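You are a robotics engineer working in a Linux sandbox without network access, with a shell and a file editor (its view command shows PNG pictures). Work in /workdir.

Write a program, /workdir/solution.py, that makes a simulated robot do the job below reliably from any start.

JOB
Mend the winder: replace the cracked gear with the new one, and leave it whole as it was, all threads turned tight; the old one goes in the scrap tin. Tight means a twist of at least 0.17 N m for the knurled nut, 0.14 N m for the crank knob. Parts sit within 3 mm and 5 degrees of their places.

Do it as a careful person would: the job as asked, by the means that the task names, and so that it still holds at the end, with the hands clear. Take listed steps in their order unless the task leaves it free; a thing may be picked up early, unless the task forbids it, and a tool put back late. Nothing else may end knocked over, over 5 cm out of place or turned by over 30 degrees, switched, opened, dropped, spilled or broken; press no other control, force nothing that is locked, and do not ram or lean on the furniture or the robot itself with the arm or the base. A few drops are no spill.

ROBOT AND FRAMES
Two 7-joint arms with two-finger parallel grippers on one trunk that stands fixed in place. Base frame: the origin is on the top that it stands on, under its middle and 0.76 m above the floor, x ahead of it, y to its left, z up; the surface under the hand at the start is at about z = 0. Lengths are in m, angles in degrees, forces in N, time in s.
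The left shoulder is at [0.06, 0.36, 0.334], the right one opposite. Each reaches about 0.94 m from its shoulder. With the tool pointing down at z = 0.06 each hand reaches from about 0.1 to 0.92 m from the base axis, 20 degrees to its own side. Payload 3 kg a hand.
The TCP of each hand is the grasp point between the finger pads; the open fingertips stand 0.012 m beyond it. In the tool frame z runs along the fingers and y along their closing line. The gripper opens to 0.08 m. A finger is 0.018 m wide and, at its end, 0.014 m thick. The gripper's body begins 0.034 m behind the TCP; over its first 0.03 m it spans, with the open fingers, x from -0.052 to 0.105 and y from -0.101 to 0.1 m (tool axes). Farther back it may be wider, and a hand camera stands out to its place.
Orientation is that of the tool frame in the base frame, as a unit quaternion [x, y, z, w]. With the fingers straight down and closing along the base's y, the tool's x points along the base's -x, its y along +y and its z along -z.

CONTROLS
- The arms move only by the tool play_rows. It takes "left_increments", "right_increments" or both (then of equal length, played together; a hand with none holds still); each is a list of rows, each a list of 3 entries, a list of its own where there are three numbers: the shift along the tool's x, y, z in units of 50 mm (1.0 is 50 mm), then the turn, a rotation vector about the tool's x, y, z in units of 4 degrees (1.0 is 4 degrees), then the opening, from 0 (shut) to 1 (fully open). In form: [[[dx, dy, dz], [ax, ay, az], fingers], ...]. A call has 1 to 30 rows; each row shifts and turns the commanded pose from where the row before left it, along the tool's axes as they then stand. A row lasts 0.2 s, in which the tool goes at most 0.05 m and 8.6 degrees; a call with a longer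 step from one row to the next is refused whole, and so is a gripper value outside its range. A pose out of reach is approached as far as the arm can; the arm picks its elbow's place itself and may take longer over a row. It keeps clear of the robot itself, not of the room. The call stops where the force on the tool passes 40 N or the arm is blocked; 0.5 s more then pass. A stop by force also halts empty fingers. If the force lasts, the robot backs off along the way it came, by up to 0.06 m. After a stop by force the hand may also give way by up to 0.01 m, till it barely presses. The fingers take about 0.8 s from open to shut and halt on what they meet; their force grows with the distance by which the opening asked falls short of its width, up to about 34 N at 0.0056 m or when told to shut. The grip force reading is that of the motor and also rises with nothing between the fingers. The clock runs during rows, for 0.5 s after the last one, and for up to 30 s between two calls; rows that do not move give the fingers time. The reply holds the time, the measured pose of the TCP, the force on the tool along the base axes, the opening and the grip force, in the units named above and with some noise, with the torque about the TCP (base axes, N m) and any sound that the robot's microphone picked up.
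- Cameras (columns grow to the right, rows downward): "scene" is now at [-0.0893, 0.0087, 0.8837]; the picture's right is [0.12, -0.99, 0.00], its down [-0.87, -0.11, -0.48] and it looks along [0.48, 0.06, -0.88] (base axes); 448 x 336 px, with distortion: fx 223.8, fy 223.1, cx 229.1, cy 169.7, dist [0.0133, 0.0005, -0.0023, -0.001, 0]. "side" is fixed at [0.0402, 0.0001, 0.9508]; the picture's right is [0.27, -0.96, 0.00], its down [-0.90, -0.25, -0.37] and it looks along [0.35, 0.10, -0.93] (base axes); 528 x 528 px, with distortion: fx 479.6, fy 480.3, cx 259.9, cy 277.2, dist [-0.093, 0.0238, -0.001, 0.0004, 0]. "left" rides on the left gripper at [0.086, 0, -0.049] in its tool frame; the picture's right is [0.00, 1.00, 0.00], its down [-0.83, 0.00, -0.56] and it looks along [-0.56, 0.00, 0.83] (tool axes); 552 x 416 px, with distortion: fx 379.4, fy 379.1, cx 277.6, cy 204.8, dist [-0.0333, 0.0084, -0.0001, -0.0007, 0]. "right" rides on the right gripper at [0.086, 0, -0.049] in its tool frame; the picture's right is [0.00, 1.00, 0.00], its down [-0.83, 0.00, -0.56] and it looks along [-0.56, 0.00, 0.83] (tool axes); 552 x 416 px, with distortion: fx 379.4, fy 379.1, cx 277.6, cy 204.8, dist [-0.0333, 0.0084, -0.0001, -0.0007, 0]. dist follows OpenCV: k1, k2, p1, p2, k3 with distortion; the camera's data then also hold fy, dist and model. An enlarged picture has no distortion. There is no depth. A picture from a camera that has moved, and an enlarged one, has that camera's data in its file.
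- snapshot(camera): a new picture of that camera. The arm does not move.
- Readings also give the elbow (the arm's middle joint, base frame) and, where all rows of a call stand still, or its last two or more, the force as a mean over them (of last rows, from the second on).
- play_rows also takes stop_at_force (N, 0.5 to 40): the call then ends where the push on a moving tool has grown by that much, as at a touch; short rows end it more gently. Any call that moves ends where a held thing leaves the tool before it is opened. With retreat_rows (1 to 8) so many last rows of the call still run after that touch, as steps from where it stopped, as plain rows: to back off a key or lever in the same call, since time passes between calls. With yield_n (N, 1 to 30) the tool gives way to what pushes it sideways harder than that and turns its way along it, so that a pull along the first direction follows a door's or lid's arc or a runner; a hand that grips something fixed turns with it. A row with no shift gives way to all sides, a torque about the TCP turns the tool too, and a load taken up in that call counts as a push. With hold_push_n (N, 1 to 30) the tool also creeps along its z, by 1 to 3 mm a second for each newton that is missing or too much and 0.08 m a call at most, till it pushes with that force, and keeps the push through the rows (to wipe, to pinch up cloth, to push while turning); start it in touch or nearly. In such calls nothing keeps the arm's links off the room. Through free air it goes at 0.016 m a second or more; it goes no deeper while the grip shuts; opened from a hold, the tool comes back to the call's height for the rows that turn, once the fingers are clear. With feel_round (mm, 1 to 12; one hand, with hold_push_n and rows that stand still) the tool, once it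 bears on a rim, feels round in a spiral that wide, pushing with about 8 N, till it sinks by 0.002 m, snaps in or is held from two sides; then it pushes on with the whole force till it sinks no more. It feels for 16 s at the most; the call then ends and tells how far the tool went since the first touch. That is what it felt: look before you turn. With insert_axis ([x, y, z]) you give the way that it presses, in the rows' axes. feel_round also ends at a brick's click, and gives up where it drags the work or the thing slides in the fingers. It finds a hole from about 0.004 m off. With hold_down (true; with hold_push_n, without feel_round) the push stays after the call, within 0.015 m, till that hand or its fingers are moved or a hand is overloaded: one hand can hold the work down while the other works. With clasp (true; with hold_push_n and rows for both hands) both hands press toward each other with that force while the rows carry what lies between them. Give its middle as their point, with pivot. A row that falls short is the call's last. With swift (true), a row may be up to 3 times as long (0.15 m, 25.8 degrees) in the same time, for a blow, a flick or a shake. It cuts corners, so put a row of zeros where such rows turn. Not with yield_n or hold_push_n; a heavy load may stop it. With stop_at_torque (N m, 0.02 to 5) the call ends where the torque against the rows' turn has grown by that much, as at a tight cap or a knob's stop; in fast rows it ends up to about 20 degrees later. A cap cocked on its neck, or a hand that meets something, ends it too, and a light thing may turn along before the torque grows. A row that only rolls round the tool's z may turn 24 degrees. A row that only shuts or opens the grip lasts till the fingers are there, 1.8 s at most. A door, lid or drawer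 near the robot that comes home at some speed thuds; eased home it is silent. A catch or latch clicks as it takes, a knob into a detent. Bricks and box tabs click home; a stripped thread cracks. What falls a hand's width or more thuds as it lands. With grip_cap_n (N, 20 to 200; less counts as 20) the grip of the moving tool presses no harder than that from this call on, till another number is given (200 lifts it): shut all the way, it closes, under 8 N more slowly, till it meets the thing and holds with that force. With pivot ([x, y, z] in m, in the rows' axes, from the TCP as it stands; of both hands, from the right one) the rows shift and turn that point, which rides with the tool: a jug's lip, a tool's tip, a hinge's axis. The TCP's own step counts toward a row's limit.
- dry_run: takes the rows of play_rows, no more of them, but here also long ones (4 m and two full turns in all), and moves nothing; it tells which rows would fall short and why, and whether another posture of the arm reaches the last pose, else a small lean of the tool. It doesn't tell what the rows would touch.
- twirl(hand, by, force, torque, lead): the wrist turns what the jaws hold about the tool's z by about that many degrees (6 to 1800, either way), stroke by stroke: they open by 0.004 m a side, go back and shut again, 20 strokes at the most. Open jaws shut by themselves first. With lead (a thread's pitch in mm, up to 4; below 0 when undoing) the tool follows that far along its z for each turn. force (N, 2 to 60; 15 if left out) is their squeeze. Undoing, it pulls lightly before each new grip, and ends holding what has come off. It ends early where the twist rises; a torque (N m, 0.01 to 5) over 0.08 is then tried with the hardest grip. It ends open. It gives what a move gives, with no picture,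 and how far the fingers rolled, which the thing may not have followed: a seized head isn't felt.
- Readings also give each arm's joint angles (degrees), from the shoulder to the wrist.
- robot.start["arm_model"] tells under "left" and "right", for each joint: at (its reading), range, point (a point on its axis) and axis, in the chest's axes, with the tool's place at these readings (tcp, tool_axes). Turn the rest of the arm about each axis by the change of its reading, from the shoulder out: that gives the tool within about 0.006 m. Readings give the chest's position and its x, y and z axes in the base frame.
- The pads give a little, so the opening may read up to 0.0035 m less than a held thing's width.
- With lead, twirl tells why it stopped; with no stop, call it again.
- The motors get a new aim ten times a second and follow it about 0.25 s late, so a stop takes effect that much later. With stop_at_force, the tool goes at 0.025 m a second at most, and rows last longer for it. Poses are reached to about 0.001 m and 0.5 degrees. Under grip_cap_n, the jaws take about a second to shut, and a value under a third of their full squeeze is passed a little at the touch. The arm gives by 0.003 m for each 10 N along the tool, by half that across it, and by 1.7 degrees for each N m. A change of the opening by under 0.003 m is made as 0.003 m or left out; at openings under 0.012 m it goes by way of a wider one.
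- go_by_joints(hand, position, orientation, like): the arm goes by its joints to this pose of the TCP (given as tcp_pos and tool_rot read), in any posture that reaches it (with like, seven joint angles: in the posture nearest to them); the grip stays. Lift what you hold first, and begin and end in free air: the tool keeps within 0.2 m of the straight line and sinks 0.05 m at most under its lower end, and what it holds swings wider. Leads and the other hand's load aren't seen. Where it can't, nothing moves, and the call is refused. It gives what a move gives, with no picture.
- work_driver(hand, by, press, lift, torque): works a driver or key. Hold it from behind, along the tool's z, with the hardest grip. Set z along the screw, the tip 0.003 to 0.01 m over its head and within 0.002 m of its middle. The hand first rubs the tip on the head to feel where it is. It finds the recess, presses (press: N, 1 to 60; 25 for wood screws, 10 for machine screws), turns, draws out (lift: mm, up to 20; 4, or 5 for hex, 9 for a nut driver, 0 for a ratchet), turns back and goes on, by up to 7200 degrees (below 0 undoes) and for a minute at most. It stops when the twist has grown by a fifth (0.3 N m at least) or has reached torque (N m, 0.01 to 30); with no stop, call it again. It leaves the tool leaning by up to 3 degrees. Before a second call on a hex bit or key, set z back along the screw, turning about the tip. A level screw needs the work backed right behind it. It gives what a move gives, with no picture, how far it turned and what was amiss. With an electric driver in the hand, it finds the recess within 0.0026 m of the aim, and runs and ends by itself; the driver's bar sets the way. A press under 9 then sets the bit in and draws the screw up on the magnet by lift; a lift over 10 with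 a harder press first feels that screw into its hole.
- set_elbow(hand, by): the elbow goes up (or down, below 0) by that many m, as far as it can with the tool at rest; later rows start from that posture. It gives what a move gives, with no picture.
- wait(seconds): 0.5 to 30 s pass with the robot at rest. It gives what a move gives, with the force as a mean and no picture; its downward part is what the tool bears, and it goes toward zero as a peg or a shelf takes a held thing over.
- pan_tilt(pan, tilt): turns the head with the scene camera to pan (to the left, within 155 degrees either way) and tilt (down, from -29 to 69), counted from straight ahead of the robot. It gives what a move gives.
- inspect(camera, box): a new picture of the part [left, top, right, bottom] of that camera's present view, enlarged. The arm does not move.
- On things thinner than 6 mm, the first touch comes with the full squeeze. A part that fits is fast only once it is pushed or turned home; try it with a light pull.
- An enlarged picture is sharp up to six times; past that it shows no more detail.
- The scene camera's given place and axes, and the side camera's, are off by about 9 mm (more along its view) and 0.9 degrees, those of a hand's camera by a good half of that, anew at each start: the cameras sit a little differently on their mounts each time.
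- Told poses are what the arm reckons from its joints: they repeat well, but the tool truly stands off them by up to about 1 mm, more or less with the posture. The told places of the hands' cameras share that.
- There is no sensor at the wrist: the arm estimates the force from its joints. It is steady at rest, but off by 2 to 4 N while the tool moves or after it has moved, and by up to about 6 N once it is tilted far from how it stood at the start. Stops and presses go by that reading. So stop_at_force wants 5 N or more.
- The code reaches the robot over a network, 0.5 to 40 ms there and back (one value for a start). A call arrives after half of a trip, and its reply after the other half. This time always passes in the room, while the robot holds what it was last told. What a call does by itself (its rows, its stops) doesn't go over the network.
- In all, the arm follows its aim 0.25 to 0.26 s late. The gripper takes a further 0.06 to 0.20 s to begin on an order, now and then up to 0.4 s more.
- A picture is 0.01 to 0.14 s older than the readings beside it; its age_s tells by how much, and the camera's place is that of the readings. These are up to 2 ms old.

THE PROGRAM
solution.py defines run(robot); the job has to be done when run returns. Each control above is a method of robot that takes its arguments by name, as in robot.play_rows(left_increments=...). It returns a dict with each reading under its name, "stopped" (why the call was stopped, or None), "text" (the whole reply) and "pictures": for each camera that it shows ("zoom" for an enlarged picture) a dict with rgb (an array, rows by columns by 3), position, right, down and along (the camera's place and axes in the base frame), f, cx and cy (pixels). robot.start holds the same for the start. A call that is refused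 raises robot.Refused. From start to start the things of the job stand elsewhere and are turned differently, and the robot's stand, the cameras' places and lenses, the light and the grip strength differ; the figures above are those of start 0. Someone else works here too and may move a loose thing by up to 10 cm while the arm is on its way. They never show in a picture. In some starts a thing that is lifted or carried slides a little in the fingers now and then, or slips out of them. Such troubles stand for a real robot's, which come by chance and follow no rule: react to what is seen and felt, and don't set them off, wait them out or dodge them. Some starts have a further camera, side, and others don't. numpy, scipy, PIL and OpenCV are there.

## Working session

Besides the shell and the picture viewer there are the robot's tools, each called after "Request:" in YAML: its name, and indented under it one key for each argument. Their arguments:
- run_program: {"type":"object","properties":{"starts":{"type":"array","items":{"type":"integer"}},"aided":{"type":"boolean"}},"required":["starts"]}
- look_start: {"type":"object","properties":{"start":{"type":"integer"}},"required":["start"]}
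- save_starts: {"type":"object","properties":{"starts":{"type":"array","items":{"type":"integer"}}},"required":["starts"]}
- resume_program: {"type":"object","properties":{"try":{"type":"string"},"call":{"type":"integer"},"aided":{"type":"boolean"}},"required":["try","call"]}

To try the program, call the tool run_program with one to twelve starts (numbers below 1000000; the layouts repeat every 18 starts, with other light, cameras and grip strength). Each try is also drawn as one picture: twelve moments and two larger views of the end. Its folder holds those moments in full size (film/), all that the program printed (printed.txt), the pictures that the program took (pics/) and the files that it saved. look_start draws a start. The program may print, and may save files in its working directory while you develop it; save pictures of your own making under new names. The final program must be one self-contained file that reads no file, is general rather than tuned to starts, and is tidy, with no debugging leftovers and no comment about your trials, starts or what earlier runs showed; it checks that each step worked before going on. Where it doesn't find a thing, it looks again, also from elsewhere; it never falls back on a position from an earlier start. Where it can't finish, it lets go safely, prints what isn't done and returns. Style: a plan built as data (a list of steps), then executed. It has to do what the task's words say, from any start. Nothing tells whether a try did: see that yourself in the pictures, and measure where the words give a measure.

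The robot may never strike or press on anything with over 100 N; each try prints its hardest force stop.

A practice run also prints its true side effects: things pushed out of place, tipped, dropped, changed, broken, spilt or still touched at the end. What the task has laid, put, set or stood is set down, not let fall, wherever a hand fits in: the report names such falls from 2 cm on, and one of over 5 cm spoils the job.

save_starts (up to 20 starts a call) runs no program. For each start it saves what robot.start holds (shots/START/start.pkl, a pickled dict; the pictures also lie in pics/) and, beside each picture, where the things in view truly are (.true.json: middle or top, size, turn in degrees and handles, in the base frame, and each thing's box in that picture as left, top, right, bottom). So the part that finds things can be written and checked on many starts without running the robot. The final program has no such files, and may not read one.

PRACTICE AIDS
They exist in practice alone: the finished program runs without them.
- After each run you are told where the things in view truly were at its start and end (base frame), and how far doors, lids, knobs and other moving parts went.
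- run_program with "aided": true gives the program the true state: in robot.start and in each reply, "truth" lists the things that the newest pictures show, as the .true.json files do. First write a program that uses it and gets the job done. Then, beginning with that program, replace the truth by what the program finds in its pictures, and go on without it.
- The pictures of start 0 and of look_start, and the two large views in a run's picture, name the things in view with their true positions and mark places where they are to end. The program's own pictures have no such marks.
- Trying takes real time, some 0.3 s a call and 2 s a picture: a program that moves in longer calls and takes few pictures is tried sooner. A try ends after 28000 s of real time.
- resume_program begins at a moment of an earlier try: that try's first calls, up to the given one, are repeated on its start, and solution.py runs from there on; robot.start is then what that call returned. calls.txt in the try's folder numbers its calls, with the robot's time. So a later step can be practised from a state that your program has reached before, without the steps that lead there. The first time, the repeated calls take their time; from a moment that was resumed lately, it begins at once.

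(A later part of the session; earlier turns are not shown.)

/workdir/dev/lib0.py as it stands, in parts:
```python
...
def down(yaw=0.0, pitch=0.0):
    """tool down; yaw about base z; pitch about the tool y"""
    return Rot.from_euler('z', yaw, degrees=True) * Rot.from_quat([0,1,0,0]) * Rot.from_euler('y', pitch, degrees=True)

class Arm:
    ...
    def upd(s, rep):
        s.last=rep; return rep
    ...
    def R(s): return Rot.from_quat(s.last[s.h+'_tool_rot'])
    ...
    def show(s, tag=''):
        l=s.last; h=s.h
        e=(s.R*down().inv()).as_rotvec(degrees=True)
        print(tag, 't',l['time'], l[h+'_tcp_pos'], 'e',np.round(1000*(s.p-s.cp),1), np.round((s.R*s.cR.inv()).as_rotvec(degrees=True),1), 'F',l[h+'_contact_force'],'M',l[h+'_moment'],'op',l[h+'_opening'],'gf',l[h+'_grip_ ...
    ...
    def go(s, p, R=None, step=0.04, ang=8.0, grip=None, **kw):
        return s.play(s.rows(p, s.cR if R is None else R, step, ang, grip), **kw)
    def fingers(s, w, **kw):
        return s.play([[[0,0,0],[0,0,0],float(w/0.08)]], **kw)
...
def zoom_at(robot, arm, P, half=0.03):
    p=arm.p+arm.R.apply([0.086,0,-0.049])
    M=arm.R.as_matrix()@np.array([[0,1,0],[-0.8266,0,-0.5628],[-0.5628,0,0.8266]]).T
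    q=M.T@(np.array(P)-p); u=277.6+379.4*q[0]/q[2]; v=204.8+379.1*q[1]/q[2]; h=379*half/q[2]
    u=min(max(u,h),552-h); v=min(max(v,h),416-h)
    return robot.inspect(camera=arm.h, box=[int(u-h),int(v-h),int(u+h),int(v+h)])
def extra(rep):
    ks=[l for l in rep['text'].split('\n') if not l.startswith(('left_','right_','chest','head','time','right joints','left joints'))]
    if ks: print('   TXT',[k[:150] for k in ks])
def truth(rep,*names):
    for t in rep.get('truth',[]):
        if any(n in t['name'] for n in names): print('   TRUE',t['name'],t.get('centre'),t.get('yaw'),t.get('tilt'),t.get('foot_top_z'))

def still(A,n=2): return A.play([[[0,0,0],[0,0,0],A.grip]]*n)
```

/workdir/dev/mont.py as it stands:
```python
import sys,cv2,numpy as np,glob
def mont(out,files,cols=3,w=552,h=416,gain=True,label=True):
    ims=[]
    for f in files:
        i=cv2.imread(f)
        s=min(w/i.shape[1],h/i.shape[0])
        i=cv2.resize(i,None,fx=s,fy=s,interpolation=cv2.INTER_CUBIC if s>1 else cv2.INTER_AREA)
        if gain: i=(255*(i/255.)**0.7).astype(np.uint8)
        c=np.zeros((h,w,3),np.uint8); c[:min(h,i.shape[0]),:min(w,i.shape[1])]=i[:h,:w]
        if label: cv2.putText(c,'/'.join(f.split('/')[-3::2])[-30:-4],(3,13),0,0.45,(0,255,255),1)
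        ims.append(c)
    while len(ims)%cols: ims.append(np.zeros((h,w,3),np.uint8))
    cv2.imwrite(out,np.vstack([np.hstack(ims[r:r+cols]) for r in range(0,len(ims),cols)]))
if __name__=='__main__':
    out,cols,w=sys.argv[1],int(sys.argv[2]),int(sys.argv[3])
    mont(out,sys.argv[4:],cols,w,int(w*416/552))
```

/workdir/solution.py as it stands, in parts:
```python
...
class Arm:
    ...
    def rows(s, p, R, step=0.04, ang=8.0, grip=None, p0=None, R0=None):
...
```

View /workdir/v/a.png

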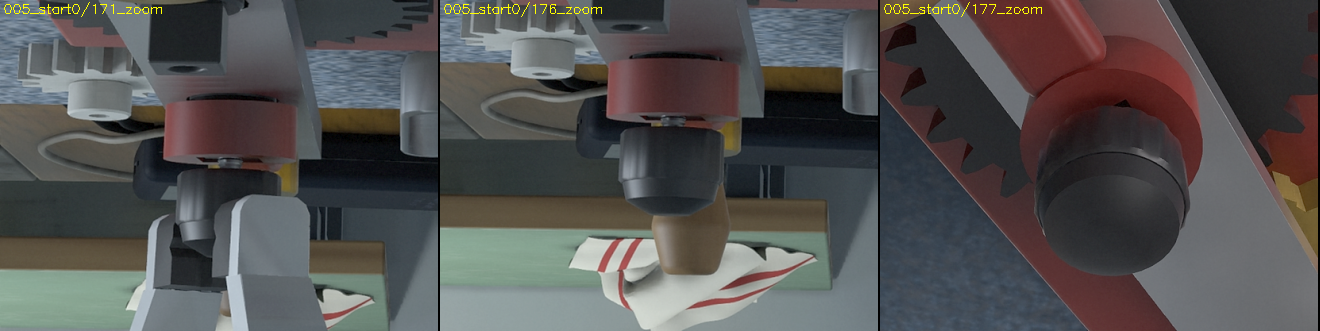

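```bash
cd /workdir; cat >> dev/lib0.py <<'E'
def sync(A,rep): A.upd(rep); A.cp=A.p; A.cR=A.R; A.grip=min(1,rep[A.h+'_opening']/0.08) if rep[A.h+'_grip_force']<10 else 0
def views(robot,R,P,half,yaws=(0,),h=0.10):
    for y in yaws:
        Rr=down(y); R.go(np.array(P)+[0,0,h]+Rr.apply([-0.086+0.68*(h+0.049),0,0]),Rr); rep=zoom_at(robot,R,P,half)
    return rep
E
cat > dev/e5.py <<'E'
def run(robot):
    L=Arm(robot,'left'); R=Arm(robot,'right')
    t0=time.time()
    R.go([0.355,0.13,0.0885],down(60),step=0.02); R.show('down')
    rep=robot.twirl(hand='right',by=-1800,lead=-1.0,force=25); sync(R,rep); R.show('twirl'); extra(rep); print(time.time()-t0)
    rep=zoom_at(robot,L,[0.355,0.13,0.09],0.04); truth(rep,'knob','crank')
    R.go([0.355,0.13,0.12],step=0.005,stop_at_force=10); R.show('up')
    rep=zoom_at(robot,L,[0.355,0.13,0.09],0.04); truth(rep,'knob','crank')
    R.go([0.355,0.13,0.16],down(0))
    rep=zoom_at(robot,R,R.p,0.025); truth(rep,'knob','crank')
    views(robot,R,[0.355,0.13,0.07],0.025,(0,))
    R.go([0.26,0.03,0.16],down(0)); R.go([0.26,0.03,0.035],down(0))
    R.go([0.26,0.03,0.015],step=0.002,stop_at_force=5); R.show('set')
    R.fingers(0.045); R.go([0.26,0.03,0.16])
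    rep=views(robot,R,[0.26,0.03,0.02],0.025); truth(rep,'knob')
    rep=views(robot,R,[0.355,0.105,0.07],0.05,(0,90))
    R.go([0.355,0.108,0.16],down(90),grip=0.05/0.08)
    R.go([0.355,0.13,0.0705],step=0.02,stop_at_force=8) if False else None
    R.go([0.355,0.125,0.16]); R.go([0.355,0.125,0.0715],step=0.02); R.show('crank')
    rep=zoom_at(robot,L,[0.355,0.13,0.09],0.04)
    R.go([0.355,0.13,0.0715]); R.fingers(0); R.show('shut')
    R.go([0.355,0.13,0.10],step=0.003,stop_at_force=15); R.show('lift')
    rep=robot.snapshot(camera='right'); truth(rep,'crank','large')
    R.go([0.355,0.13,0.16])
    R.go([0.26,0.13,0.16]); R.go([0.26,0.13,0.035])
    R.go([0.26,0.13,0.012],step=0.002,stop_at_force=5); R.show('set')
    R.fingers(0.05); R.go([0.26,0.13,0.16])
    rep=views(robot,R,[0.26,0.105,0.02],0.05); truth(rep,'crank')
    rep=views(robot,R,[0.355,0.13,0.06],0.025); truth(rep,'large')
    rep=views(robot,R,[0.355,0.048,0.06],0.025)
    R.go([0.355,0.048,0.16],down(0),grip=0.04/0.08)
    for dx in (0,0.002,0.004,0.006):
        R.go([0.355+dx,0.048,0.075]);R.go([0.355+dx,0.048,0.070]); R.show('open'); R.fingers(0); still(R,3); R.show('shut %g'%dx); R.fingers(0.04)
    R.go([0.355,0.048,0.075]);R.go([0.355,0.048,0.070])
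    print(time.time()-t0)
E
cat dev/lib0.py dev/e5.py > solution.py
```

```text
(no output)
```

Request:
resume_program:
  try: "005_start0"
  call: 116
  aided: true

```text
start 0: the program ran to its end; ended at 277 s after 63 calls; force stops 1, the hardest at 101 N; side effects: none; picture: runs/006_start0/film.png
truly, at the start (base frame, m): large gear middle [0.355, 0.13, 0.047], turned -90.0 degrees; new gear middle [0.295, -0.07, 0.018], turned -90.0 degrees; bridge plate middle [0.355, 0.18, 0.051], turned -90.0 degrees; crank middle [0.355, 0.105, 0.081], turned -90.0 degrees; winding cone middle [0.355, 0.244, 0.105], turned -90.0 degrees; knurled nut middle [0.355, 0.312, 0.062], turned -90.0 degrees; knurled nut middle [0.355, 0.048, 0.062], turned -90.0 degrees; crank knob middle [0.355, 0.13, 0.08], turned -90.0 degrees; cracked gear middle [0.355, 0.201, 0.034], turned -90.0 degrees; scrap tin top [0.445, -0.095, 0.012], turned -90.0 degrees; clip jaw middle [0.838, 0.113, 0.346], turned to 1.9 degrees (shut -18.0, open 28.0); steel clip middle [0.847, 0.123, 0.338], turned -92.0 degrees; bottle cap middle [0.659, 0.555, 0.185], turned -78.0 degrees; winder leaflet middle [0.659, 0.078, 0.133], turned -90.0 degrees; phone charger middle [0.81, -0.154, 0.126], turned -90.0 degrees; aerial cable end middle [0.831, 0.217, 0.363]
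truly, at the end (base frame, m): large gear middle [0.356, 0.13, 0.047], turned -90.0 degrees; small gear middle [0.355, 0.244, 0.047], turned -89.0 degrees; new gear middle [0.295, -0.07, 0.018], turned -90.0 degrees; bridge plate middle [0.356, 0.18, 0.051], turned -90.0 degrees; crank middle [0.357, 0.105, 0.08], turned -88.0 degrees; winding cone middle [0.469, 0.08, 0.056], turned -90.0 degrees; knurled nut middle [0.355, 0.312, 0.062], turned -90.0 degrees; knurled nut middle [0.356, 0.048, 0.062], turned -90.0 degrees; crank knob middle [0.356, 0.13, 0.085], turned -34.0 degrees; cracked gear middle [0.356, 0.201, 0.034], turned -90.0 degrees; scrap tin top [0.445, -0.095, 0.012], turned -90.0 degrees; handwritten list middle [0.395, 0.677, 0.0], its own corners [[0.267, 0.691, 0.0], [0.338, 0.562, 0.0], [0.522, 0.662, 0.0], [0.451, 0.792, 0.0]], 100% lying open; winder base middle [0.356, 0.18, 0.068], turned -90.0 degrees; work board middle [0.375, 0.18, 0.004], turned -90.0 degrees; blue door tag middle [0.571, 0.694, 0.004], turned to -0.0 degrees (shut -35.0, open 35.0); door key middle [0.587, 0.681, 0.007], turned to 0.0 degrees (shut -35.0, open 35.0)
truly, parts that move: clip jaw turns from -18 (shut) to 28 (open) degrees: 1.9 at the start, 1.9 to 1.9 on the way, 1.9 at the end; blue door tag turns from -35 (shut) to 35 (open) degrees: -0 at the start, -0 to -0 on the way, -0 at the end; door key turns from -35 (shut) to 35 (open) degrees: 0 at the start, 0 to 0 on the way, 0 at the end
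[0.356, 0.105, 0.08] -88.0 3 [0.054, 0.106]
   TRUE crank knob [0.355, 0.13, 0.085] -34.0 0 [0.075, 0.094]
   TRUE crank [0.356, 0.105, 0.08] -88.0 3 [0.054, 0.106]
   TRUE crank knob [0.355, 0.13, 0.085] -34.0 0 [0.075, 0.094]
set t 231.9 [0.2203, 0.1263, 0.0204] e [0. 0. 0.] [0. 0. 0.] F [-0.5, 1.1, 1.5] M [-0.2, -0.07, 0.07] op 0.0377 gf 0.1 STOP
   TRUE crank knob [0.355, 0.13, 0.085] -34.0 0 [0.075, 0.094]
crank t 240.4 [0.2667, 0.024, 0.0615] e [ -88.3 -101.   -10. ] [   0.7   -1.3 -127.4] F [-0.5, 0.4, 0.9] M [0.0, -0.07, 0.06] op 0.0496 gf 0.0 
shut t 242.2 [0.2709, 0.0207, 0.0618] e [ -84.1 -109.3   -9.7] [   0.7   -1.1 -127.4] F [-1.1, -0.3, 0.8] M [0.03, -0.12, 0.0] op 0.0 gf 17.7 
lift t 244.8 [0.2731, 0.0209, 0.0918] e [ -81.9 -109.1   -8.2] [   0.7   -1.3 -128.1] F [-1.4, 0.2, 0.7] M [-0.01, -0.14, -0.07] op 0.0 gf 17.8 
   TRUE large gear [0.355, 0.13, 0.047] -90.0 0 [0.024, 0.069]
   TRUE crank [0.356, 0.105, 0.08] -88.0 3 [0.054, 0.106]
   TRUE crank knob [0.355, 0.13, 0.085] -34.0 0 [0.075, 0.094]
set t 249.9 [0.2709, 0.0204, 0.0208] e [0. 0. 0.] [0. 0. 0.] F [-1.1, -0.8, 2.4] M [0.0, -0.26, 0.12] op 0.0 gf 18.0 STOP
   TRUE crank [0.357, 0.105, 0.08] -88.0 3 [0.054, 0.106]
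   TRUE crank knob [0.356, 0.13, 0.085] -34.0 0 [0.075, 0.094]
   TRUE large gear [0.356, 0.13, 0.047] -90.0 0 [0.024, 0.069]
open t 258.2 [0.2269, 0.0512, 0.0676] e [-128.1    3.2   -2.4] [ -0.2  -1.3 -36. ] F [-0.6, 0.1, 1.0] M [-0.12, -0.06, 0.09] op 0.0394 gf 0.1 
shut 0 t 260.4 [0.2269, 0.0511, 0.0677] e [-128.1    3.1   -2.3] [ -0.2  -1.3 -36. ] F [-0.7, 0.1, 0.8] M [-0.12, -0.07, 0.09] op 0.0 gf 26.7 
open t 262.9 [0.2285, 0.0503, 0.0672] e [-128.5    2.3   -2.8] [ -0.3  -1.3 -36. ] F [0.2, 1.2, 1.6] M [-0.24, 0.0, 0.15] op 0.04 gf 0.1 
shut 0.002 t 265.1 [0.2285, 0.0503, 0.0671] e [-128.5    2.3   -2.9] [ -0.3  -1.3 -36. ] F [0.2, 1.2, 1.6] M [-0.22, 0.0, 0.16] op 0.0 gf 26.7 
open t 267.6 [0.2302, 0.0489, 0.068] e [-128.8    0.9   -2. ] [ -0.2  -1.2 -36. ] F [-1.4, -0.8, 2.1] M [-0.03, -0.24, 0.1] op 0.04 gf 0.0 
shut 0.004 t 269.8 [0.2302, 0.0489, 0.0681] e [-128.8    0.9   -1.9] [ -0.2  -1.2 -36. ] F [-1.4, -0.8, 2.0] M [-0.04, -0.23, 0.11] op 0.0 gf 26.4 
open t 272.4 [0.2321, 0.0472, 0.0676] e [-128.9   -0.8   -2.4] [ -0.2  -1.2 -36. ] F [-1.3, 0.7, 2.2] M [-0.14, -0.18, 0.02] op 0.04 gf 0.0 
shut 0.006 t 274.6 [0.2321, 0.0472, 0.0676] e [-128.9   -0.8   -2.4] [ -0.2  -1.2 -36. ] F [-1.2, 0.6, 2.3] M [-0.14, -0.16, 0.01] op 0.0 gf 26.7 
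220.10646557807922
```

```bash
cd /workdir; cat runs/006_start0/printed.txt | cut -c1-220 | head -30; python3 dev/mont.py v/a.png 4 440 $(ls runs/006_start0/pics/*.png | tail -n 12)
```

```text
down t 158.4 [0.3545, 0.1298, 0.0935] e [-0.5 -0.2  5. ] [-0.1  0.2 -0.2] F [-3.7, -0.7, 4.3] M [-0.23, -0.02, -0.04] op 0.0235 gf 32.7 
twirl t 223.8 [0.3547, 0.1299, 0.0972] e [0. 0. 0.] [0. 0. 0.] F [-0.3, 0.2, 1.8] M [0.04, -0.09, 0.07] op 0.0377 gf 0.1 
   TXT ['fingers rolled: -950.0', 'strokes: 6']
168.76277494430542
   TRUE crank [0.356, 0.105, 0.08] -88.0 3 [0.054, 0.106]
   TRUE crank knob [0.355, 0.13, 0.085] -34.0 0 [0.075, 0.094]
up t 225.3 [0.3546, 0.1297, 0.12] e [-0.4 -0.3 -0. ] [-0.   0.   0.1] F [0.0, 0.3, 1.4] M [-0.06, 0.03, -0.16] op 0.0377 gf 0.1 
   TRUE crank [0.356, 0.105, 0.08] -88.0 3 [0.054, 0.106]
   TRUE crank knob [0.355, 0.13, 0.085] -34.0 0 [0.075, 0.094]
   TRUE crank [0.356, 0.105, 0.08] -88.0 3 [0.054, 0.106]
   TRUE crank knob [0.355, 0.13, 0.085] -34.0 0 [0.075, 0.094]
set t 231.9 [0.2203, 0.1263, 0.0204] e [0. 0. 0.] [0. 0. 0.] F [-0.5, 1.1, 1.5] M [-0.2, -0.07, 0.07] op 0.0377 gf 0.1 STOP
   TRUE crank knob [0.355, 0.13, 0.085] -34.0 0 [0.075, 0.094]
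crank t 240.4 [0.2667, 0.024, 0.0615] e [ -88.3 -101.   -10. ] [   0.7   -1.3 -127.4] F [-0.5, 0.4, 0.9] M [0.0, -0.07, 0.06] op 0.0496 gf 0.0 
shut t 242.2 [0.2709, 0.0207, 0.0618] e [ -84.1 -109.3   -9.7] [   0.7   -1.1 -127.4] F [-1.1, -0.3, 0.8] M [0.03, -0.12, 0.0] op 0.0 gf 17.7 
lift t 244.8 [0.2731, 0.0209, 0.0918] e [ -81.9 -109.1   -8.2] [   0.7   -1.3 -128.1] F [-1.4, 0.2, 0.7] M [-0.01, -0.14, -0.07] op 0.0 gf 17.8 
   TRUE large gear [0.355, 0.13, 0.047] -90.0 0 [0.024, 0.069]
   TRUE crank [0.356, 0.105, 0.08] -88.0 3 [0.054, 0.106]
   TRUE crank knob [0.355, 0.13, 0.085] -34.0 0 [0.075, 0.094]
set t 249.9 [0.2709, 0.0204, 0.0208] e [0. 0. 0.] [0. 0. 0.] F [-1.1, -0.8, 2.4] M [0.0, -0.26, 0.12] op 0.0 gf 18.0 STOP
   TRUE crank [0.357, 0.105, 0.08] -88.0 3 [0.054, 0.106]
   TRUE crank knob [0.356, 0.13, 0.085] -34.0 0 [0.075, 0.094]
   TRUE large gear [0.356, 0.13, 0.047] -90.0 0 [0.024, 0.069]
open t 258.2 [0.2269, 0.0512, 0.0676] e [-128.1    3.2   -2.4] [ -0.2  -1.3 -36. ] F [-0.6, 0.1, 1.0] M [-0.12, -0.06, 0.09] op 0.0394 gf 0.1 
shut 0 t 260.4 [0.2269, 0.0511, 0.0677] e [-128.1    3.1   -2.3] [ -0.2  -1.3 -36. ] F [-0.7, 0.1, 0.8] M [-0.12, -0.07, 0.09] op 0.0 gf 26.7 
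open t 262.9 [0.2285, 0.0503, 0.0672] e [-128.5    2.3   -2.8] [ -0.3  -1.3 -36. ] F [0.2, 1.2, 1.6] M [-0.24, 0.0, 0.15] op 0.04 gf 0.1 
shut 0.002 t 265.1 [0.2285, 0.0503, 0.0671] e [-128.5    2.3   -2.9] [ -0.3  -1.3 -36. ] F [0.2, 1.2, 1.6] M [-0.22, 0.0, 0.16] op 0.0 gf 26.7 
open t 267.6 [0.2302, 0.0489, 0.068] e [-128.8    0.9   -2. ] [ -0.2  -1.2 -36. ] F [-1.4, -0.8, 2.1] M [-0.03, -0.24, 0.1] op 0.04 gf 0.0 
shut 0.004 t 269.8 [0.2302, 0.0489, 0.0681] e [-128.8    0.9   -1.9] [ -0.2  -1.2 -36. ] F [-1.4, -0.8, 2.0] M [-0.04, -0.23, 0.11] op 0.0 gf 26.4 
open t 272.4 [0.2321, 0.0472, 0.0676] e [-128.9   -0.8   -2.4] [ -0.2  -1.2 -36. ] F [-1.3, 0.7, 2.2] M [-0.14, -0.18, 0.02] op 0.04 gf 0.0 
```

View /workdir/v/a.png

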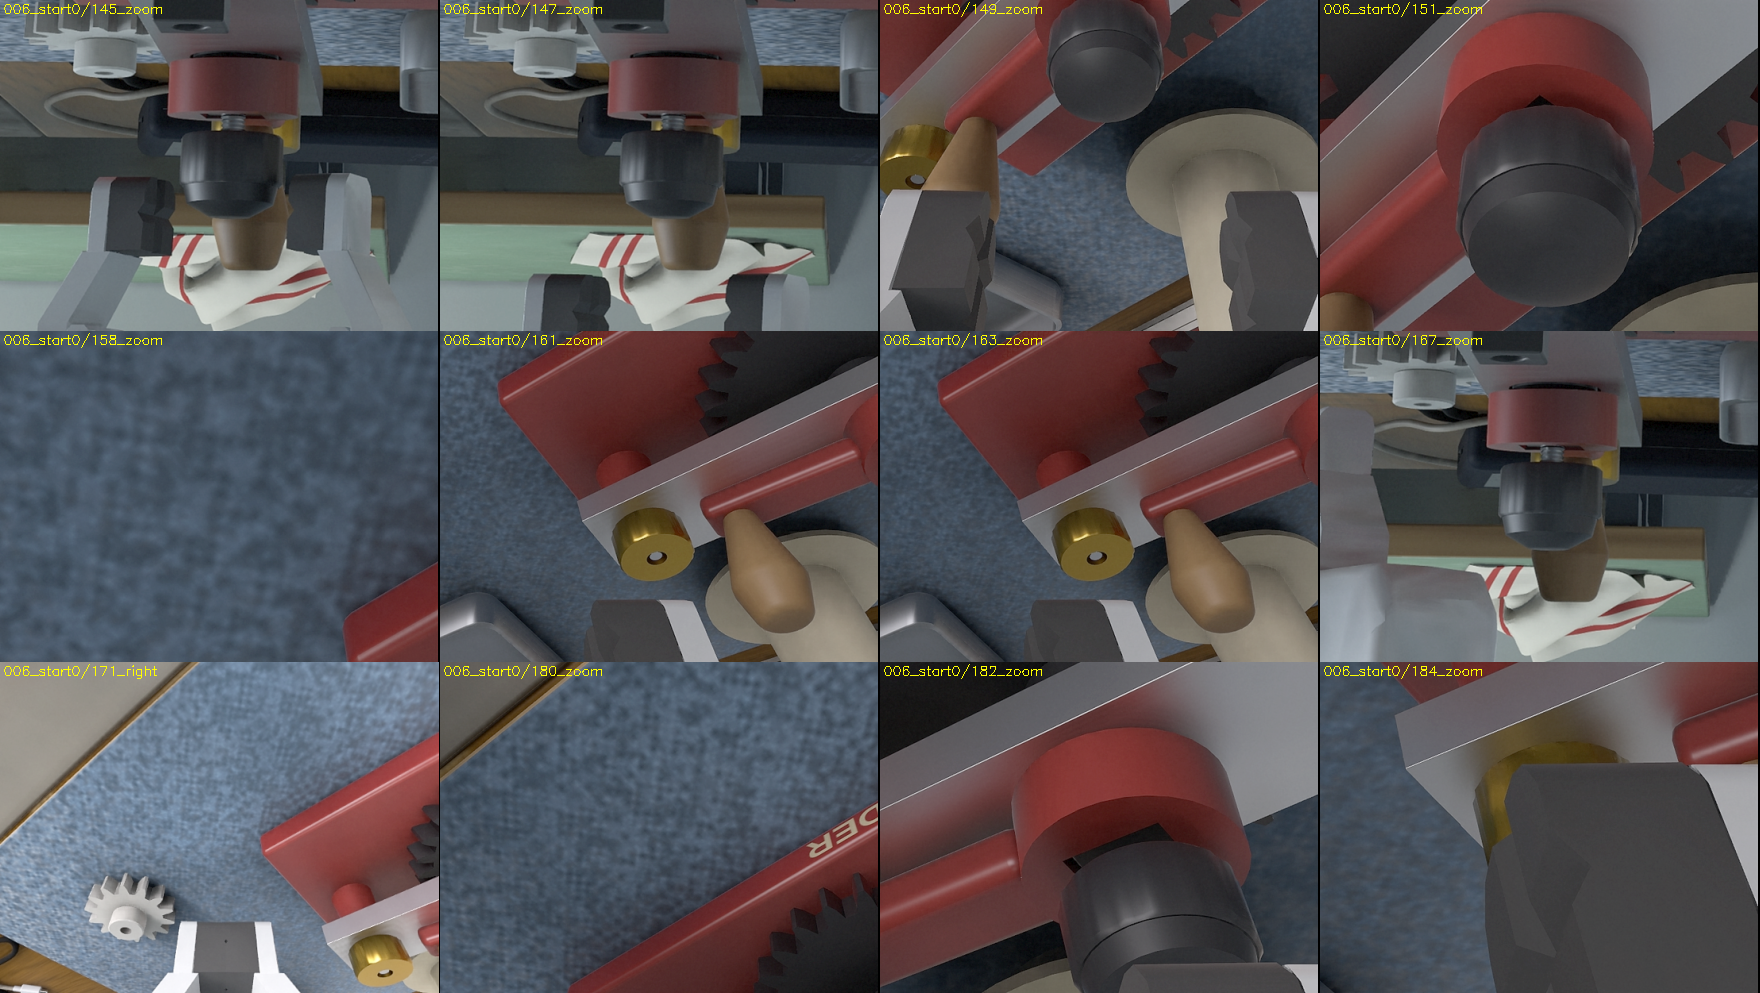

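```bash
cd /workdir
cat > dev/lib1.py <<'E'
import numpy as np, cv2, pickle, time
from scipy.spatial.transform import Rotation as Rot
T0=time.time()
def attitude(yaw=0.0, tilt=0.0):
    return Rot.from_euler('z', yaw, degrees=True) * Rot.from_quat([0,1,0,0]) * Rot.from_euler('y', tilt, degrees=True)
def wrap(a,p=360.): return (a+p/2)%p-p/2
class Short(Exception): pass
class Arm:
    def __init__(s, robot, hand):
        s.r=robot; s.h=hand; s.last=robot.start
        s.grip=0.0 if s.last[hand+'_grip_force']>10 else s.last[hand+'_opening']
        j=s.last[hand+'_joint angles']
        s.yaw=(j[0]+j[2]-j[6]) if hand=='right' else 0.
        s.rebase(); s.rows=[]
    def rd(s,k): return s.last[s.h+'_'+k]
    @property
    def p(s): return np.array(s.rd('tcp_pos'))
    @property
    def R(s): return Rot.from_quat(s.rd('tool_rot'))
    @property
    def F(s): return np.array(s.rd('contact_force'))
    @property
    def M(s): return np.array(s.rd('moment'))
    def angles(s):
        m=s.R.as_matrix(); y=np.degrees(np.arctan2(-m[0,1],m[1,1])); y=s.yaw+wrap(y-s.yaw)
        return y,(attitude(y).inv()*s.R).as_rotvec(degrees=True)[1]
    def rebase(s):
        s.cp=s.p; s.cR=s.R; s.yaw,s.tilt=s.angles()
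    def show(s, tag=''):
        print(tag,'rt%.0f'%(time.time()-T0),'t',s.last['time'], s.rd('tcp_pos'),'y%.1f t%.1f'%s.angles(), 'e',np.round(1000*s.err,1),'F',s.rd('contact_force'),'M',s.rd('moment'),'op',s.rd('opening'),s.rd('grip_force'),'STOP' if s.last['stopped'] else '')
    def to(s,p=None,yaw=None,tilt=None,step=0.024,turn=None,grip=None):
        p=s.cp if p is None else np.array(p,float); yaw=s.yaw if yaw is None else yaw; tilt=s.tilt if tilt is None else tilt
        if grip is not None: s.grip=grip
        slack=(attitude(s.yaw,s.tilt).inv()*s.cR).as_rotvec()
        if turn is None: turn=20. if abs(tilt)+abs(s.tilt)<0.01 and np.linalg.norm(slack)<1e-4 else 8.
        n=max(1,int(np.ceil(max(np.linalg.norm(p-s.cp)/step,(np.hypot(yaw-s.yaw,tilt-s.tilt)+np.degrees(np.linalg.norm(slack)))/turn)-1e-6)))
        p0=s.cp
        for k in range(1,n+1):
            f=k/n; q=p0+(p-p0)*f; R=attitude(s.yaw+(yaw-s.yaw)*f,s.tilt+(tilt-s.tilt)*f)*Rot.from_rotvec(slack*(1-f))
            s.rows.append([np.round(s.cR.inv().apply(q-s.cp)/0.05,6).tolist(),np.round((s.cR.inv()*R).as_rotvec(degrees=True)/4,6).tolist(),s.grip/0.08])
            s.cp=q; s.cR=R
        s.yaw=yaw; s.tilt=tilt
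        return s
    def by(s,dz,**k): return s.to(s.cp+[0,0,dz],**k)
    def hold(s,n=1,grip=None):
        if grip is not None: s.grip=grip
        s.rows+=[[[0,0,0],[0,0,0],s.grip/0.08]]*n; return s
    def play(s,free=True,**kw):
        rows,s.rows=s.rows,[]
        for i in range(0,len(rows),30):
            s.last=s.r.play_rows(**{s.h+'_increments':rows[i:i+30]}, **kw)
            if s.last['stopped']: break
        s.err=s.p-s.cp; off=np.degrees((s.R*s.cR.inv()).magnitude())
        if s.last['stopped']:
            if off>1: s.rebase()
            s.cp=s.p
            if 'stop_at_force' not in kw and 'stop_at_torque' not in kw: s.show('HALT'); print(s.last['stopped']); raise Short()
        elif free:
            if np.linalg.norm(s.err)>0.006 or off>2: s.show('SHORT'); print(s.last['text']); raise Short()
            s.cp=s.cp+0.6*s.err
        return s
CAM=np.array([[0,1,0],[-0.8266,0,-0.5628],[-0.5628,0,0.8266]]).T
def zoom_at(A, P, half=0.03):
    p=A.p+A.R.apply([0.086,0,-0.049]); M=A.R.as_matrix()@CAM
    q=M.T@(np.array(P)-p); u=277.6+379.4*q[0]/q[2]; v=204.8+379.1*q[1]/q[2]; h=min(200,379*half/q[2])
    u=min(max(u,h),552-h); v=min(max(v,h),416-h)
    return A.r.inspect(camera=A.h, box=[int(u-h),int(v-h),int(u+h),int(v+h)])
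def keep(name,A,rep):
    pic=dict(list(rep['pictures'].values())[0]); cv2.imwrite(name+'.png',pic.pop('rgb')[:,:,::-1])
    pic['tcp']=A.p; pic['rot']=A.rd('tool_rot'); pic['opening']=A.rd('opening'); pic['truth']=rep.get('truth')
    pickle.dump(pic,open(name+'.pkl','wb')); return rep
def view(A,name,P,half,yaw=0,h=0.11,tilt=0):
    R=attitude(yaw,tilt); d=R.apply(CAM[:,2]); cam=np.array(P)-d*(h+0.049)/-d[2]
    A.to(cam-R.apply([0.086,0,-0.049]),yaw,tilt).hold(1).play()
    return keep(name,A,zoom_at(A,P,half))
def extra(rep):
    ks=[l for l in rep['text'].split('\n') if not l.startswith(('left_','right_','chest','head','time','right joints','left joints'))]
    if ks: print('   TXT',[k[:170] for k in ks])
def truth(rep,*names):
    for t in rep.get('truth') or []:
        if any(n in t['name'] for n in names): print('   TRUE',t['name'],t.get('centre'),t.get('size'),t.get('yaw'),t.get('tilt'),t.get('foot_top_z'))
def tpos(rep,name):
    return [np.array(t['centre']) for t in rep['truth'] if t['name']==name][0]
E
cat > dev/e6.py <<'E'
def unscrew(A,c,z,y0,y1,tilt=0,safe=1400,turn=24,op=0.034):
    tot=0; span=y1-y0
    kw={'swift':True} if tilt else {}
    while tot<5000:
        A.hold(1,grip=0)
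        z+=span/360*0.001
        A.to([c[0],c[1],z],y1,turn=turn); tot+=span
        if tot>safe or tot==span:
            z0=A.p[2]
            A.by(0.003).hold(1).play(free=False,**kw); A.show('pull %d rise %.1f'%(tot,1000*(A.p[2]-z0))); extra(A.last)
            if A.p[2]-z0>span/360*0.001+0.0017: return tot
            A.by(-0.003)
        A.hold(1,grip=op).to([c[0],c[1],z],y0,turn=turn).play(**kw)
        if tot<=2*span: A.show('back')
def park(A,P,zc,yaw=0,op=0.045,zt=0.13):
    A.to([A.cp[0],A.cp[1],zt]).to([P[0],P[1],zt],yaw).to([P[0],P[1],zc+0.008]).play()
    A.by(-0.014,step=0.002).play(stop_at_force=5); A.show('set')
    A.hold(1,grip=op).to([P[0],P[1],zt]).play()
def run(robot):
    L=Arm(robot,'left'); A=Arm(robot,'right')
    W=tpos(robot.start,'bridge plate')*[1,1,0]
    w=lambda u,v,z: W+[u,v,z]
    L.to([0.40,0.58,0.40],0,step=0.04).play()
    A.to([A.cp[0],A.cp[1],0.36],0,0).to(w(0.0,-0.12,0.30),step=0.04).play(); A.show()
    for k,(p,y,t) in enumerate([(w(0,-.12,.28),0,0),(w(-.04,-.03,.28),0,0),(w(-.03,-.17,.18),0,0),(w(0.02,-.12,.26),0,25),(w(0,-.12,.28),45,0),(w(0,-.12,.28),90,0),(w(0,-.12,.28),135,0),(w(0,-.12,.28),180,0),(w(0,-.12,.26),90,25),(w(0,-.2,.20),90,-10)]):
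        A.to(p,y,t,step=0.04).hold(1).play(); rep=keep('cal%d'%k,A,robot.snapshot(camera='right'))
        if k==0: truth(rep,'board','base')
    A.to(w(-0.06,-0.2,0.2),0,0).play(); A.show('cal')
    view(A,'new0',w(-.06,-.25,.02),0.04,0); view(A,'tin0',w(.09,-.275,.02),0.08,0)
    view(A,'nutR0',w(0,-.132,.06),0.025,0,h=0.12); view(A,'crank0',w(0,-.075,.075),0.05,0,h=0.12)
    view(A,'cone0',w(0,.064,.1),0.07,0,h=0.10); view(A,'rod0',w(0.03,.14,.1),0.07,0,h=0.10)
    A.to(w(0,.064,.2),grip=0.06).to(w(0,.064,.135)).hold(1,grip=0).play(free=False); A.show('cone')
    A.by(0.02,step=0.005).by(0.035).play(); keep('conehand',A,robot.snapshot(camera='right'))
    park(A,w(0.135,0.03,0),0.086,0,0.06,0.19)
    view(A,'stub0',w(0,.064,.06),0.025,0,h=0.12)
    A.to(w(0,-.05,.15),0,grip=0.036).to(w(0,-.05,.0845)).hold(1).play(); A.show('knob')
    print('knob off at',unscrew(A,w(0,-.05,0),0.0845,0,240,safe=1600))
    A.by(0.01,step=0.005).to(w(0,-.05,.14)).to(yaw=0).play(); truth(keep('knobhand',A,zoom_at(A,A.p,0.025)),'knob'); A.show()
    park(A,w(0.135,-0.17,0),0.0225)
    truth(view(A,'knobpark',w(.135,-.17,.02),0.025),'knob')
    view(A,'crank1',w(0,-.05,.07),0.03,0)
    A.to(w(0,-.05,.15),90,grip=0.045).to(w(0,-.05,.085)).to(w(0,-.05,.0725),step=0.004).play(stop_at_force=8); A.show('crank')
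    A.hold(1,grip=0).play(free=False); A.show('shut')
    A.by(0.025,step=0.003).play(stop_at_force=12); A.show('lift')
    A.to(w(0,-.05,.14)).to(yaw=0).play(); truth(keep('crankhand',A,robot.snapshot(camera='right')),'crank')
    park(A,w(0.135,-0.105,0),0.0245)
    truth(view(A,'crankpark',w(.11,-.105,.025),0.05),'crank')
    truth(view(A,'stud0',w(0,-.05,.065),0.025),'large')
    A.to(w(0,-.132,.15),0,grip=0.036).to(w(0,-.132,.08)).play()
    for dx in (0.004,0.002,0):
        A.to(w(dx,-.132,.075)).to(w(dx,-.132,.070)).hold(1).play(); A.show('open'); A.hold(3,grip=0).play(free=False); A.show('shut %g'%dx); A.hold(1,grip=0.036)
    A.play()
    print('nut off at',unscrew(A,w(0,-.132,0),0.070,0,240,safe=1600))
    A.by(0.01,step=0.005).to(w(0,-.132,.14)).to(yaw=0).play(); truth(keep('nuthand',A,zoom_at(A,A.p,0.025)),'nut'); A.show()
    park(A,w(0.09,-0.19,0),0.022)
    truth(view(A,'nutpark',w(.09,-.19,.015),0.025),'nut')
    truth(view(A,'stud1',w(0,-.132,.06),0.025),'base')
E
cat dev/lib1.py dev/e6.py > solution.py
```

```text
(no output)
```

Request:
run_program:
  starts: [0,8]
  aided: true

```text
start 0: the program crashed; ended at 122 s after 68 calls; force stops 0; side effects: none; picture: runs/007_start0/film.png
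truly, at the start (base frame, m): large gear middle [0.355, 0.13, 0.047], turned -90.0 degrees; new gear middle [0.295, -0.07, 0.018], turned -90.0 degrees; bridge plate middle [0.355, 0.18, 0.051], turned -90.0 degrees; crank middle [0.355, 0.105, 0.081], turned -90.0 degrees; winding cone middle [0.355, 0.244, 0.105], turned -90.0 degrees; knurled nut middle [0.355, 0.312, 0.062], turned -90.0 degrees; knurled nut middle [0.355, 0.048, 0.062], turned -90.0 degrees; crank knob middle [0.355, 0.13, 0.08], turned -90.0 degrees; cracked gear middle [0.355, 0.201, 0.034], turned -90.0 degrees; scrap tin top [0.445, -0.095, 0.012], turned -90.0 degrees; clip jaw middle [0.838, 0.113, 0.346], turned to 1.9 degrees (shut -18.0, open 28.0); steel clip middle [0.847, 0.123, 0.338], turned -92.0 degrees; bottle cap middle [0.659, 0.555, 0.185], turned -78.0 degrees; winder leaflet middle [0.659, 0.078, 0.133], turned -90.0 degrees; phone charger middle [0.81, -0.154, 0.126], turned -90.0 degrees; aerial cable end middle [0.831, 0.217, 0.363]
truly, at the end (base frame, m): large gear middle [0.355, 0.13, 0.047], turned -90.0 degrees; small gear middle [0.355, 0.244, 0.047], turned -90.0 degrees; new gear middle [0.295, -0.07, 0.018], turned -90.0 degrees; bridge plate middle [0.355, 0.18, 0.051], turned -90.0 degrees; crank middle [0.356, 0.105, 0.08], turned -88.0 degrees; winding cone middle [0.49, 0.21, 0.056], turned -90.0 degrees; knurled nut middle [0.355, 0.312, 0.062], turned -90.0 degrees; knurled nut middle [0.355, 0.048, 0.062], turned -90.0 degrees; crank knob middle [0.49, 0.01, 0.018], turned -105.0 degrees; cracked gear middle [0.355, 0.201, 0.034], turned -90.0 degrees; scrap tin top [0.445, -0.095, 0.012], turned -90.0 degrees; winder base middle [0.355, 0.18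, 0.068], turned -90.0 degrees; work board middle [0.375, 0.18, 0.004], turned -90.0 degrees; scrap tin middle [0.445, -0.095, 0.019], turned -90.0 degrees; bottle cap middle [0.659, 0.555, 0.185], turned -78.0 degrees; sewing thread middle [0.58, 0.272, 0.002]
truly, parts that move: clip jaw turns from -18 (shut) to 28 (open) degrees: 1.9 at the start, 1.9 to 1.9 on the way, 1.9 at the end
.3 [0.3554, 0.1302, 0.0843] y0.1 t0.0 e [ 0.4  0.2 -0.2] F [-0.3, 0.1, -0.1] M [-0.17, 0.04, 0.11] op 0.0365 0.1 
pull 240 rise 0.8 rt60 t 54.6 [0.3545, 0.1295, 0.0851] y240.4 t-0.1 e [-0.5 -0.5 -3.1] F [-2.2, 4.2, -8.9] M [-0.17, -0.04, 0.08] op 0.0241 33.9 
back rt64 t 57.7 [0.3551, 0.1301, 0.0862] y-0.5 t0.1 e [0.1 0.1 1. ] F [-2.4, 1.1, 1.0] M [-0.31, -0.37, 0.02] op 0.0342 0.1 
back rt78 t 63.0 [0.3552, 0.13, 0.086] y-0.5 t0.0 e [0.2 0.  0.2] F [0.5, 0.3, 2.8] M [-0.12, -0.04, 0.07] op 0.0342 0.0 
pull 1680 rise 0.0 rt141 t 87.8 [0.355, 0.1302, 0.0885] y240.3 t0.1 e [ 0.   0.2 -3.7] F [0.4, 6.4, -4.3] M [-0.01, -0.05, 0.01] op 0.0235 33.8 
pull 1920 rise -0.2 rt158 t 94.2 [0.3548, 0.13, 0.0891] y240.3 t0.2 e [-0.2  0.  -3.7] F [0.3, 5.9, -5.0] M [-0.21, -0.05, 0.04] op 0.0235 33.5 
pull 2160 rise 0.4 rt176 t 100.7 [0.3546, 0.1297, 0.0907] y240.3 t-0.1 e [-0.4 -0.3 -2.8] F [-1.1, 0.4, -3.1] M [-0.05, -0.25, 0.12] op 0.0235 34.1 
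pull 2400 rise 3.1 rt195 t 107.5 [0.3548, 0.13, 0.0936] y239.8 t0.1 e [-0.2  0.  -0.6] F [-1.2, 0.5, 2.2] M [-0.05, -0.22, -0.11] op 0.0235 33.7 
knob off at 2400
   TRUE crank knob [0.355, 0.129, 0.135] [0.025, 0.025, 0.019] -105.0 0 [0.126, 0.145]
 rt202 t 111.5 [0.3547, 0.1294, 0.1398] y-0.0 t-0.1 e [-0.3 -0.6 -0.2] F [-1.6, 0.3, 1.9] M [-0.09, -0.15, -0.03] op 0.0235 34.2 
set rt210 t 116.7 [0.4903, 0.0099, 0.0219] y0.1 t-0.1 e [ 0.2 -0.2  5.9] F [-1.6, -1.2, 1.6] M [0.14, -0.11, 0.14] op 0.0235 34.0 STOP
   TRUE crank knob [0.49, 0.01, 0.018] [0.025, 0.025, 0.019] -105.0 0 [0.008, 0.027]
Traceback (most recent call last):
  File "solution.py", line 125, in run
    A.to(w(0,-.05,.15),90,grip=0.045).to(w(0,-.05,.085)).to(w(0,-.05,.0725),step=0.004).play(stop_at_force=8); A.show('crank')
    ~~~~~~~~~~~~~~~~~~~~~~~~~~~~~~~~~~~~~~~~~~~~~~~~~~~~~~~~~~~~~~~~~~~~~~~~~~~~~~~~~~~~~~~~^^^^^^^^^^^^^^^^^
  File "solution.py", line 51, in play
    s.last=s.r.play_rows(**{s.h+'_increments':rows[i:i+30]}, **kw)
           ~~~~~~~~~~~~~^^^^^^^^^^^^^^^^^^^^^^^^^^^^^^^^^^^^^^^^^^
Refused: row 1 steps farther than a row can; nothing moved

start 8: the program crashed; ended at 123 s after 68 calls; force stops 0; side effects: none; picture: runs/007_start8/film.png
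truly, at the start (base frame, m): large gear middle [0.305, 0.08, 0.047], turned -90.0 degrees; new gear middle [0.245, -0.12, 0.018], turned -90.0 degrees; bridge plate middle [0.305, 0.13, 0.051], turned -90.0 degrees; crank middle [0.305, 0.055, 0.081], turned -90.0 degrees; winding cone middle [0.305, 0.194, 0.105], turned -90.0 degrees; knurled nut middle [0.305, 0.262, 0.062], turned -90.0 degrees; knurled nut middle [0.305, -0.002, 0.062], turned -90.0 degrees; crank knob middle [0.305, 0.08, 0.08], turned -90.0 degrees; cracked gear middle [0.305, 0.151, 0.034], turned -90.0 degrees; scrap tin top [0.395, -0.145, 0.012], turned -90.0 degrees; clip jaw middle [0.788, 0.063, 0.346], turned to 1.9 degrees (shut -18.0, open 28.0); adapter cord middle [0.779, -0.221, 0.23]; wide cable plug middle [0.727, -0.208, 0.124], turned -90.0 degrees; adapter switch middle [0.771, -0.202, 0.16], slid to -0.0 (shut 0.0, open 0.002); winder leaflet middle [0.614, 0.081, 0.133], turned -91.0 degrees; phone charger middle [0.76, -0.204, 0.126], turned -90.0 degrees
truly, at the end (base frame, m): large gear middle [0.305, 0.08, 0.047], turned -90.0 degrees; small gear middle [0.305, 0.194, 0.047], turned -90.0 degrees; new gear middle [0.245, -0.12, 0.018], turned -90.0 degrees; bridge plate middle [0.305, 0.13, 0.051], turned -90.0 degrees; crank middle [0.305, 0.055, 0.08], turned -88.0 degrees; winding cone middle [0.441, 0.161, 0.056], turned -90.0 degrees; knurled nut middle [0.305, 0.262, 0.062], turned -90.0 degrees; knurled nut middle [0.305, -0.002, 0.062], turned -90.0 degrees; crank knob middle [0.44, -0.041, 0.018], turned -97.0 degrees; cracked gear middle [0.305, 0.151, 0.034], turned -90.0 degrees; scrap tin top [0.395, -0.145, 0.012], turned -90.0 degrees; winder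 base middle [0.305, 0.13, 0.068], turned -90.0 degrees; work board middle [0.325, 0.13, 0.004], turned -90.0 degrees; sewing thread middle [0.172, -0.077, 0.001]; scrap tin middle [0.395, -0.145, 0.019], turned -90.0 degrees; bottle cap middle [0.609, 0.505, 0.185], turned -78.0 degrees
truly, parts that move: clip jaw turns from -18 (shut) to 28 (open) degrees: 1.9 at the start, 1.9 to 1.9 on the way, 1.9 at the end; adapter switch slides from 0 (shut) to 2 (open) mm: -0 at the start, -0 to -0 on the way, -0 at the end
 52.5 [0.3044, 0.0799, 0.0838] y0.0 t-0.1 e [-0.6 -0.1 -0.7] F [-0.8, 0.9, -2.3] M [0.01, -0.16, -0.11] op 0.0364 0.0 
pull 240 rise 0.9 rt63 t 56.1 [0.3052, 0.0803, 0.0847] y240.1 t0.1 e [ 0.2  0.3 -3.5] F [1.9, 5.5, -9.6] M [-0.14, 0.26, -0.11] op 0.0241 39.1 
back rt67 t 59.2 [0.3054, 0.0803, 0.085] y-0.3 t0.2 e [ 0.4  0.3 -0.2] F [0.2, 0.9, -0.7] M [-0.07, 0.05, -0.12] op 0.034 0.2 
back rt82 t 64.7 [0.3052, 0.0802, 0.0867] y-0.5 t0.1 e [0.2 0.2 0.9] F [-0.9, 0.1, -0.7] M [0.02, -0.07, -0.08] op 0.034 0.1 
pull 1680 rise 0.8 rt148 t 89.6 [0.305, 0.08, 0.0892] y240.1 t0.1 e [ 0.  0. -3.] F [-0.7, 1.5, -10.2] M [0.29, -0.06, -0.07] op 0.0238 39.1 
pull 1920 rise 0.8 rt163 t 96.0 [0.3051, 0.08, 0.0898] y240.1 t0.0 e [ 0.1  0.  -3. ] F [-0.2, 3.3, -6.9] M [0.04, -0.03, -0.1] op 0.0238 39.3 
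pull 2160 rise 0.9 rt180 t 102.7 [0.3051, 0.0801, 0.0907] y240.3 t0.1 e [ 0.1  0.1 -2.8] F [0.1, 1.5, -6.3] M [0.25, -0.1, -0.1] op 0.0238 39.3 
pull 2400 rise 2.9 rt199 t 109.1 [0.3046, 0.0797, 0.0946] y240.0 t0.1 e [-0.4 -0.3  0.4] F [-0.3, 0.2, 0.1] M [-0.01, -0.01, -0.07] op 0.0238 38.9 
knob off at 2400
   TRUE crank knob [0.305, 0.08, 0.134] [0.025, 0.025, 0.019] -97.0 0 [0.124, 0.144]
 rt205 t 113.1 [0.3048, 0.0799, 0.1402] y-0.0 t0.1 e [-0.2 -0.1  0.2] F [-2.2, 1.8, 0.5] M [-0.1, -0.22, -0.09] op 0.0238 38.7 
set rt212 t 118.1 [0.4404, -0.0404, 0.0238] y0.1 t0.1 e [ 0.7 -0.3  7.2] F [0.9, -0.1, -0.4] M [-0.01, 0.08, -0.05] op 0.0238 39.2 STOP
   TRUE crank knob [0.44, -0.041, 0.018] [0.025, 0.025, 0.019] -97.0 0 [0.008, 0.027]
Traceback (most recent call last):
  File "solution.py", line 125, in run
    A.to(w(0,-.05,.15),90,grip=0.045).to(w(0,-.05,.085)).to(w(0,-.05,.0725),step=0.004).play(stop_at_force=8); A.show('crank')
    ~~~~~~~~~~~~~~~~~~~~~~~~~~~~~~~~~~~~~~~~~~~~~~~~~~~~~~~~~~~~~~~~~~~~~~~~~~~~~~~~~~~~~~~~^^^^^^^^^^^^^^^^^
  File "solution.py", line 51, in play
    s.last=s.r.play_rows(**{s.h+'_increments':rows[i:i+30]}, **kw)
           ~~~~~~~~~~~~~^^^^^^^^^^^^^^^^^^^^^^^^^^^^^^^^^^^^^^^^^^
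Refused: row 1 steps farther than a row can; nothing moved
```

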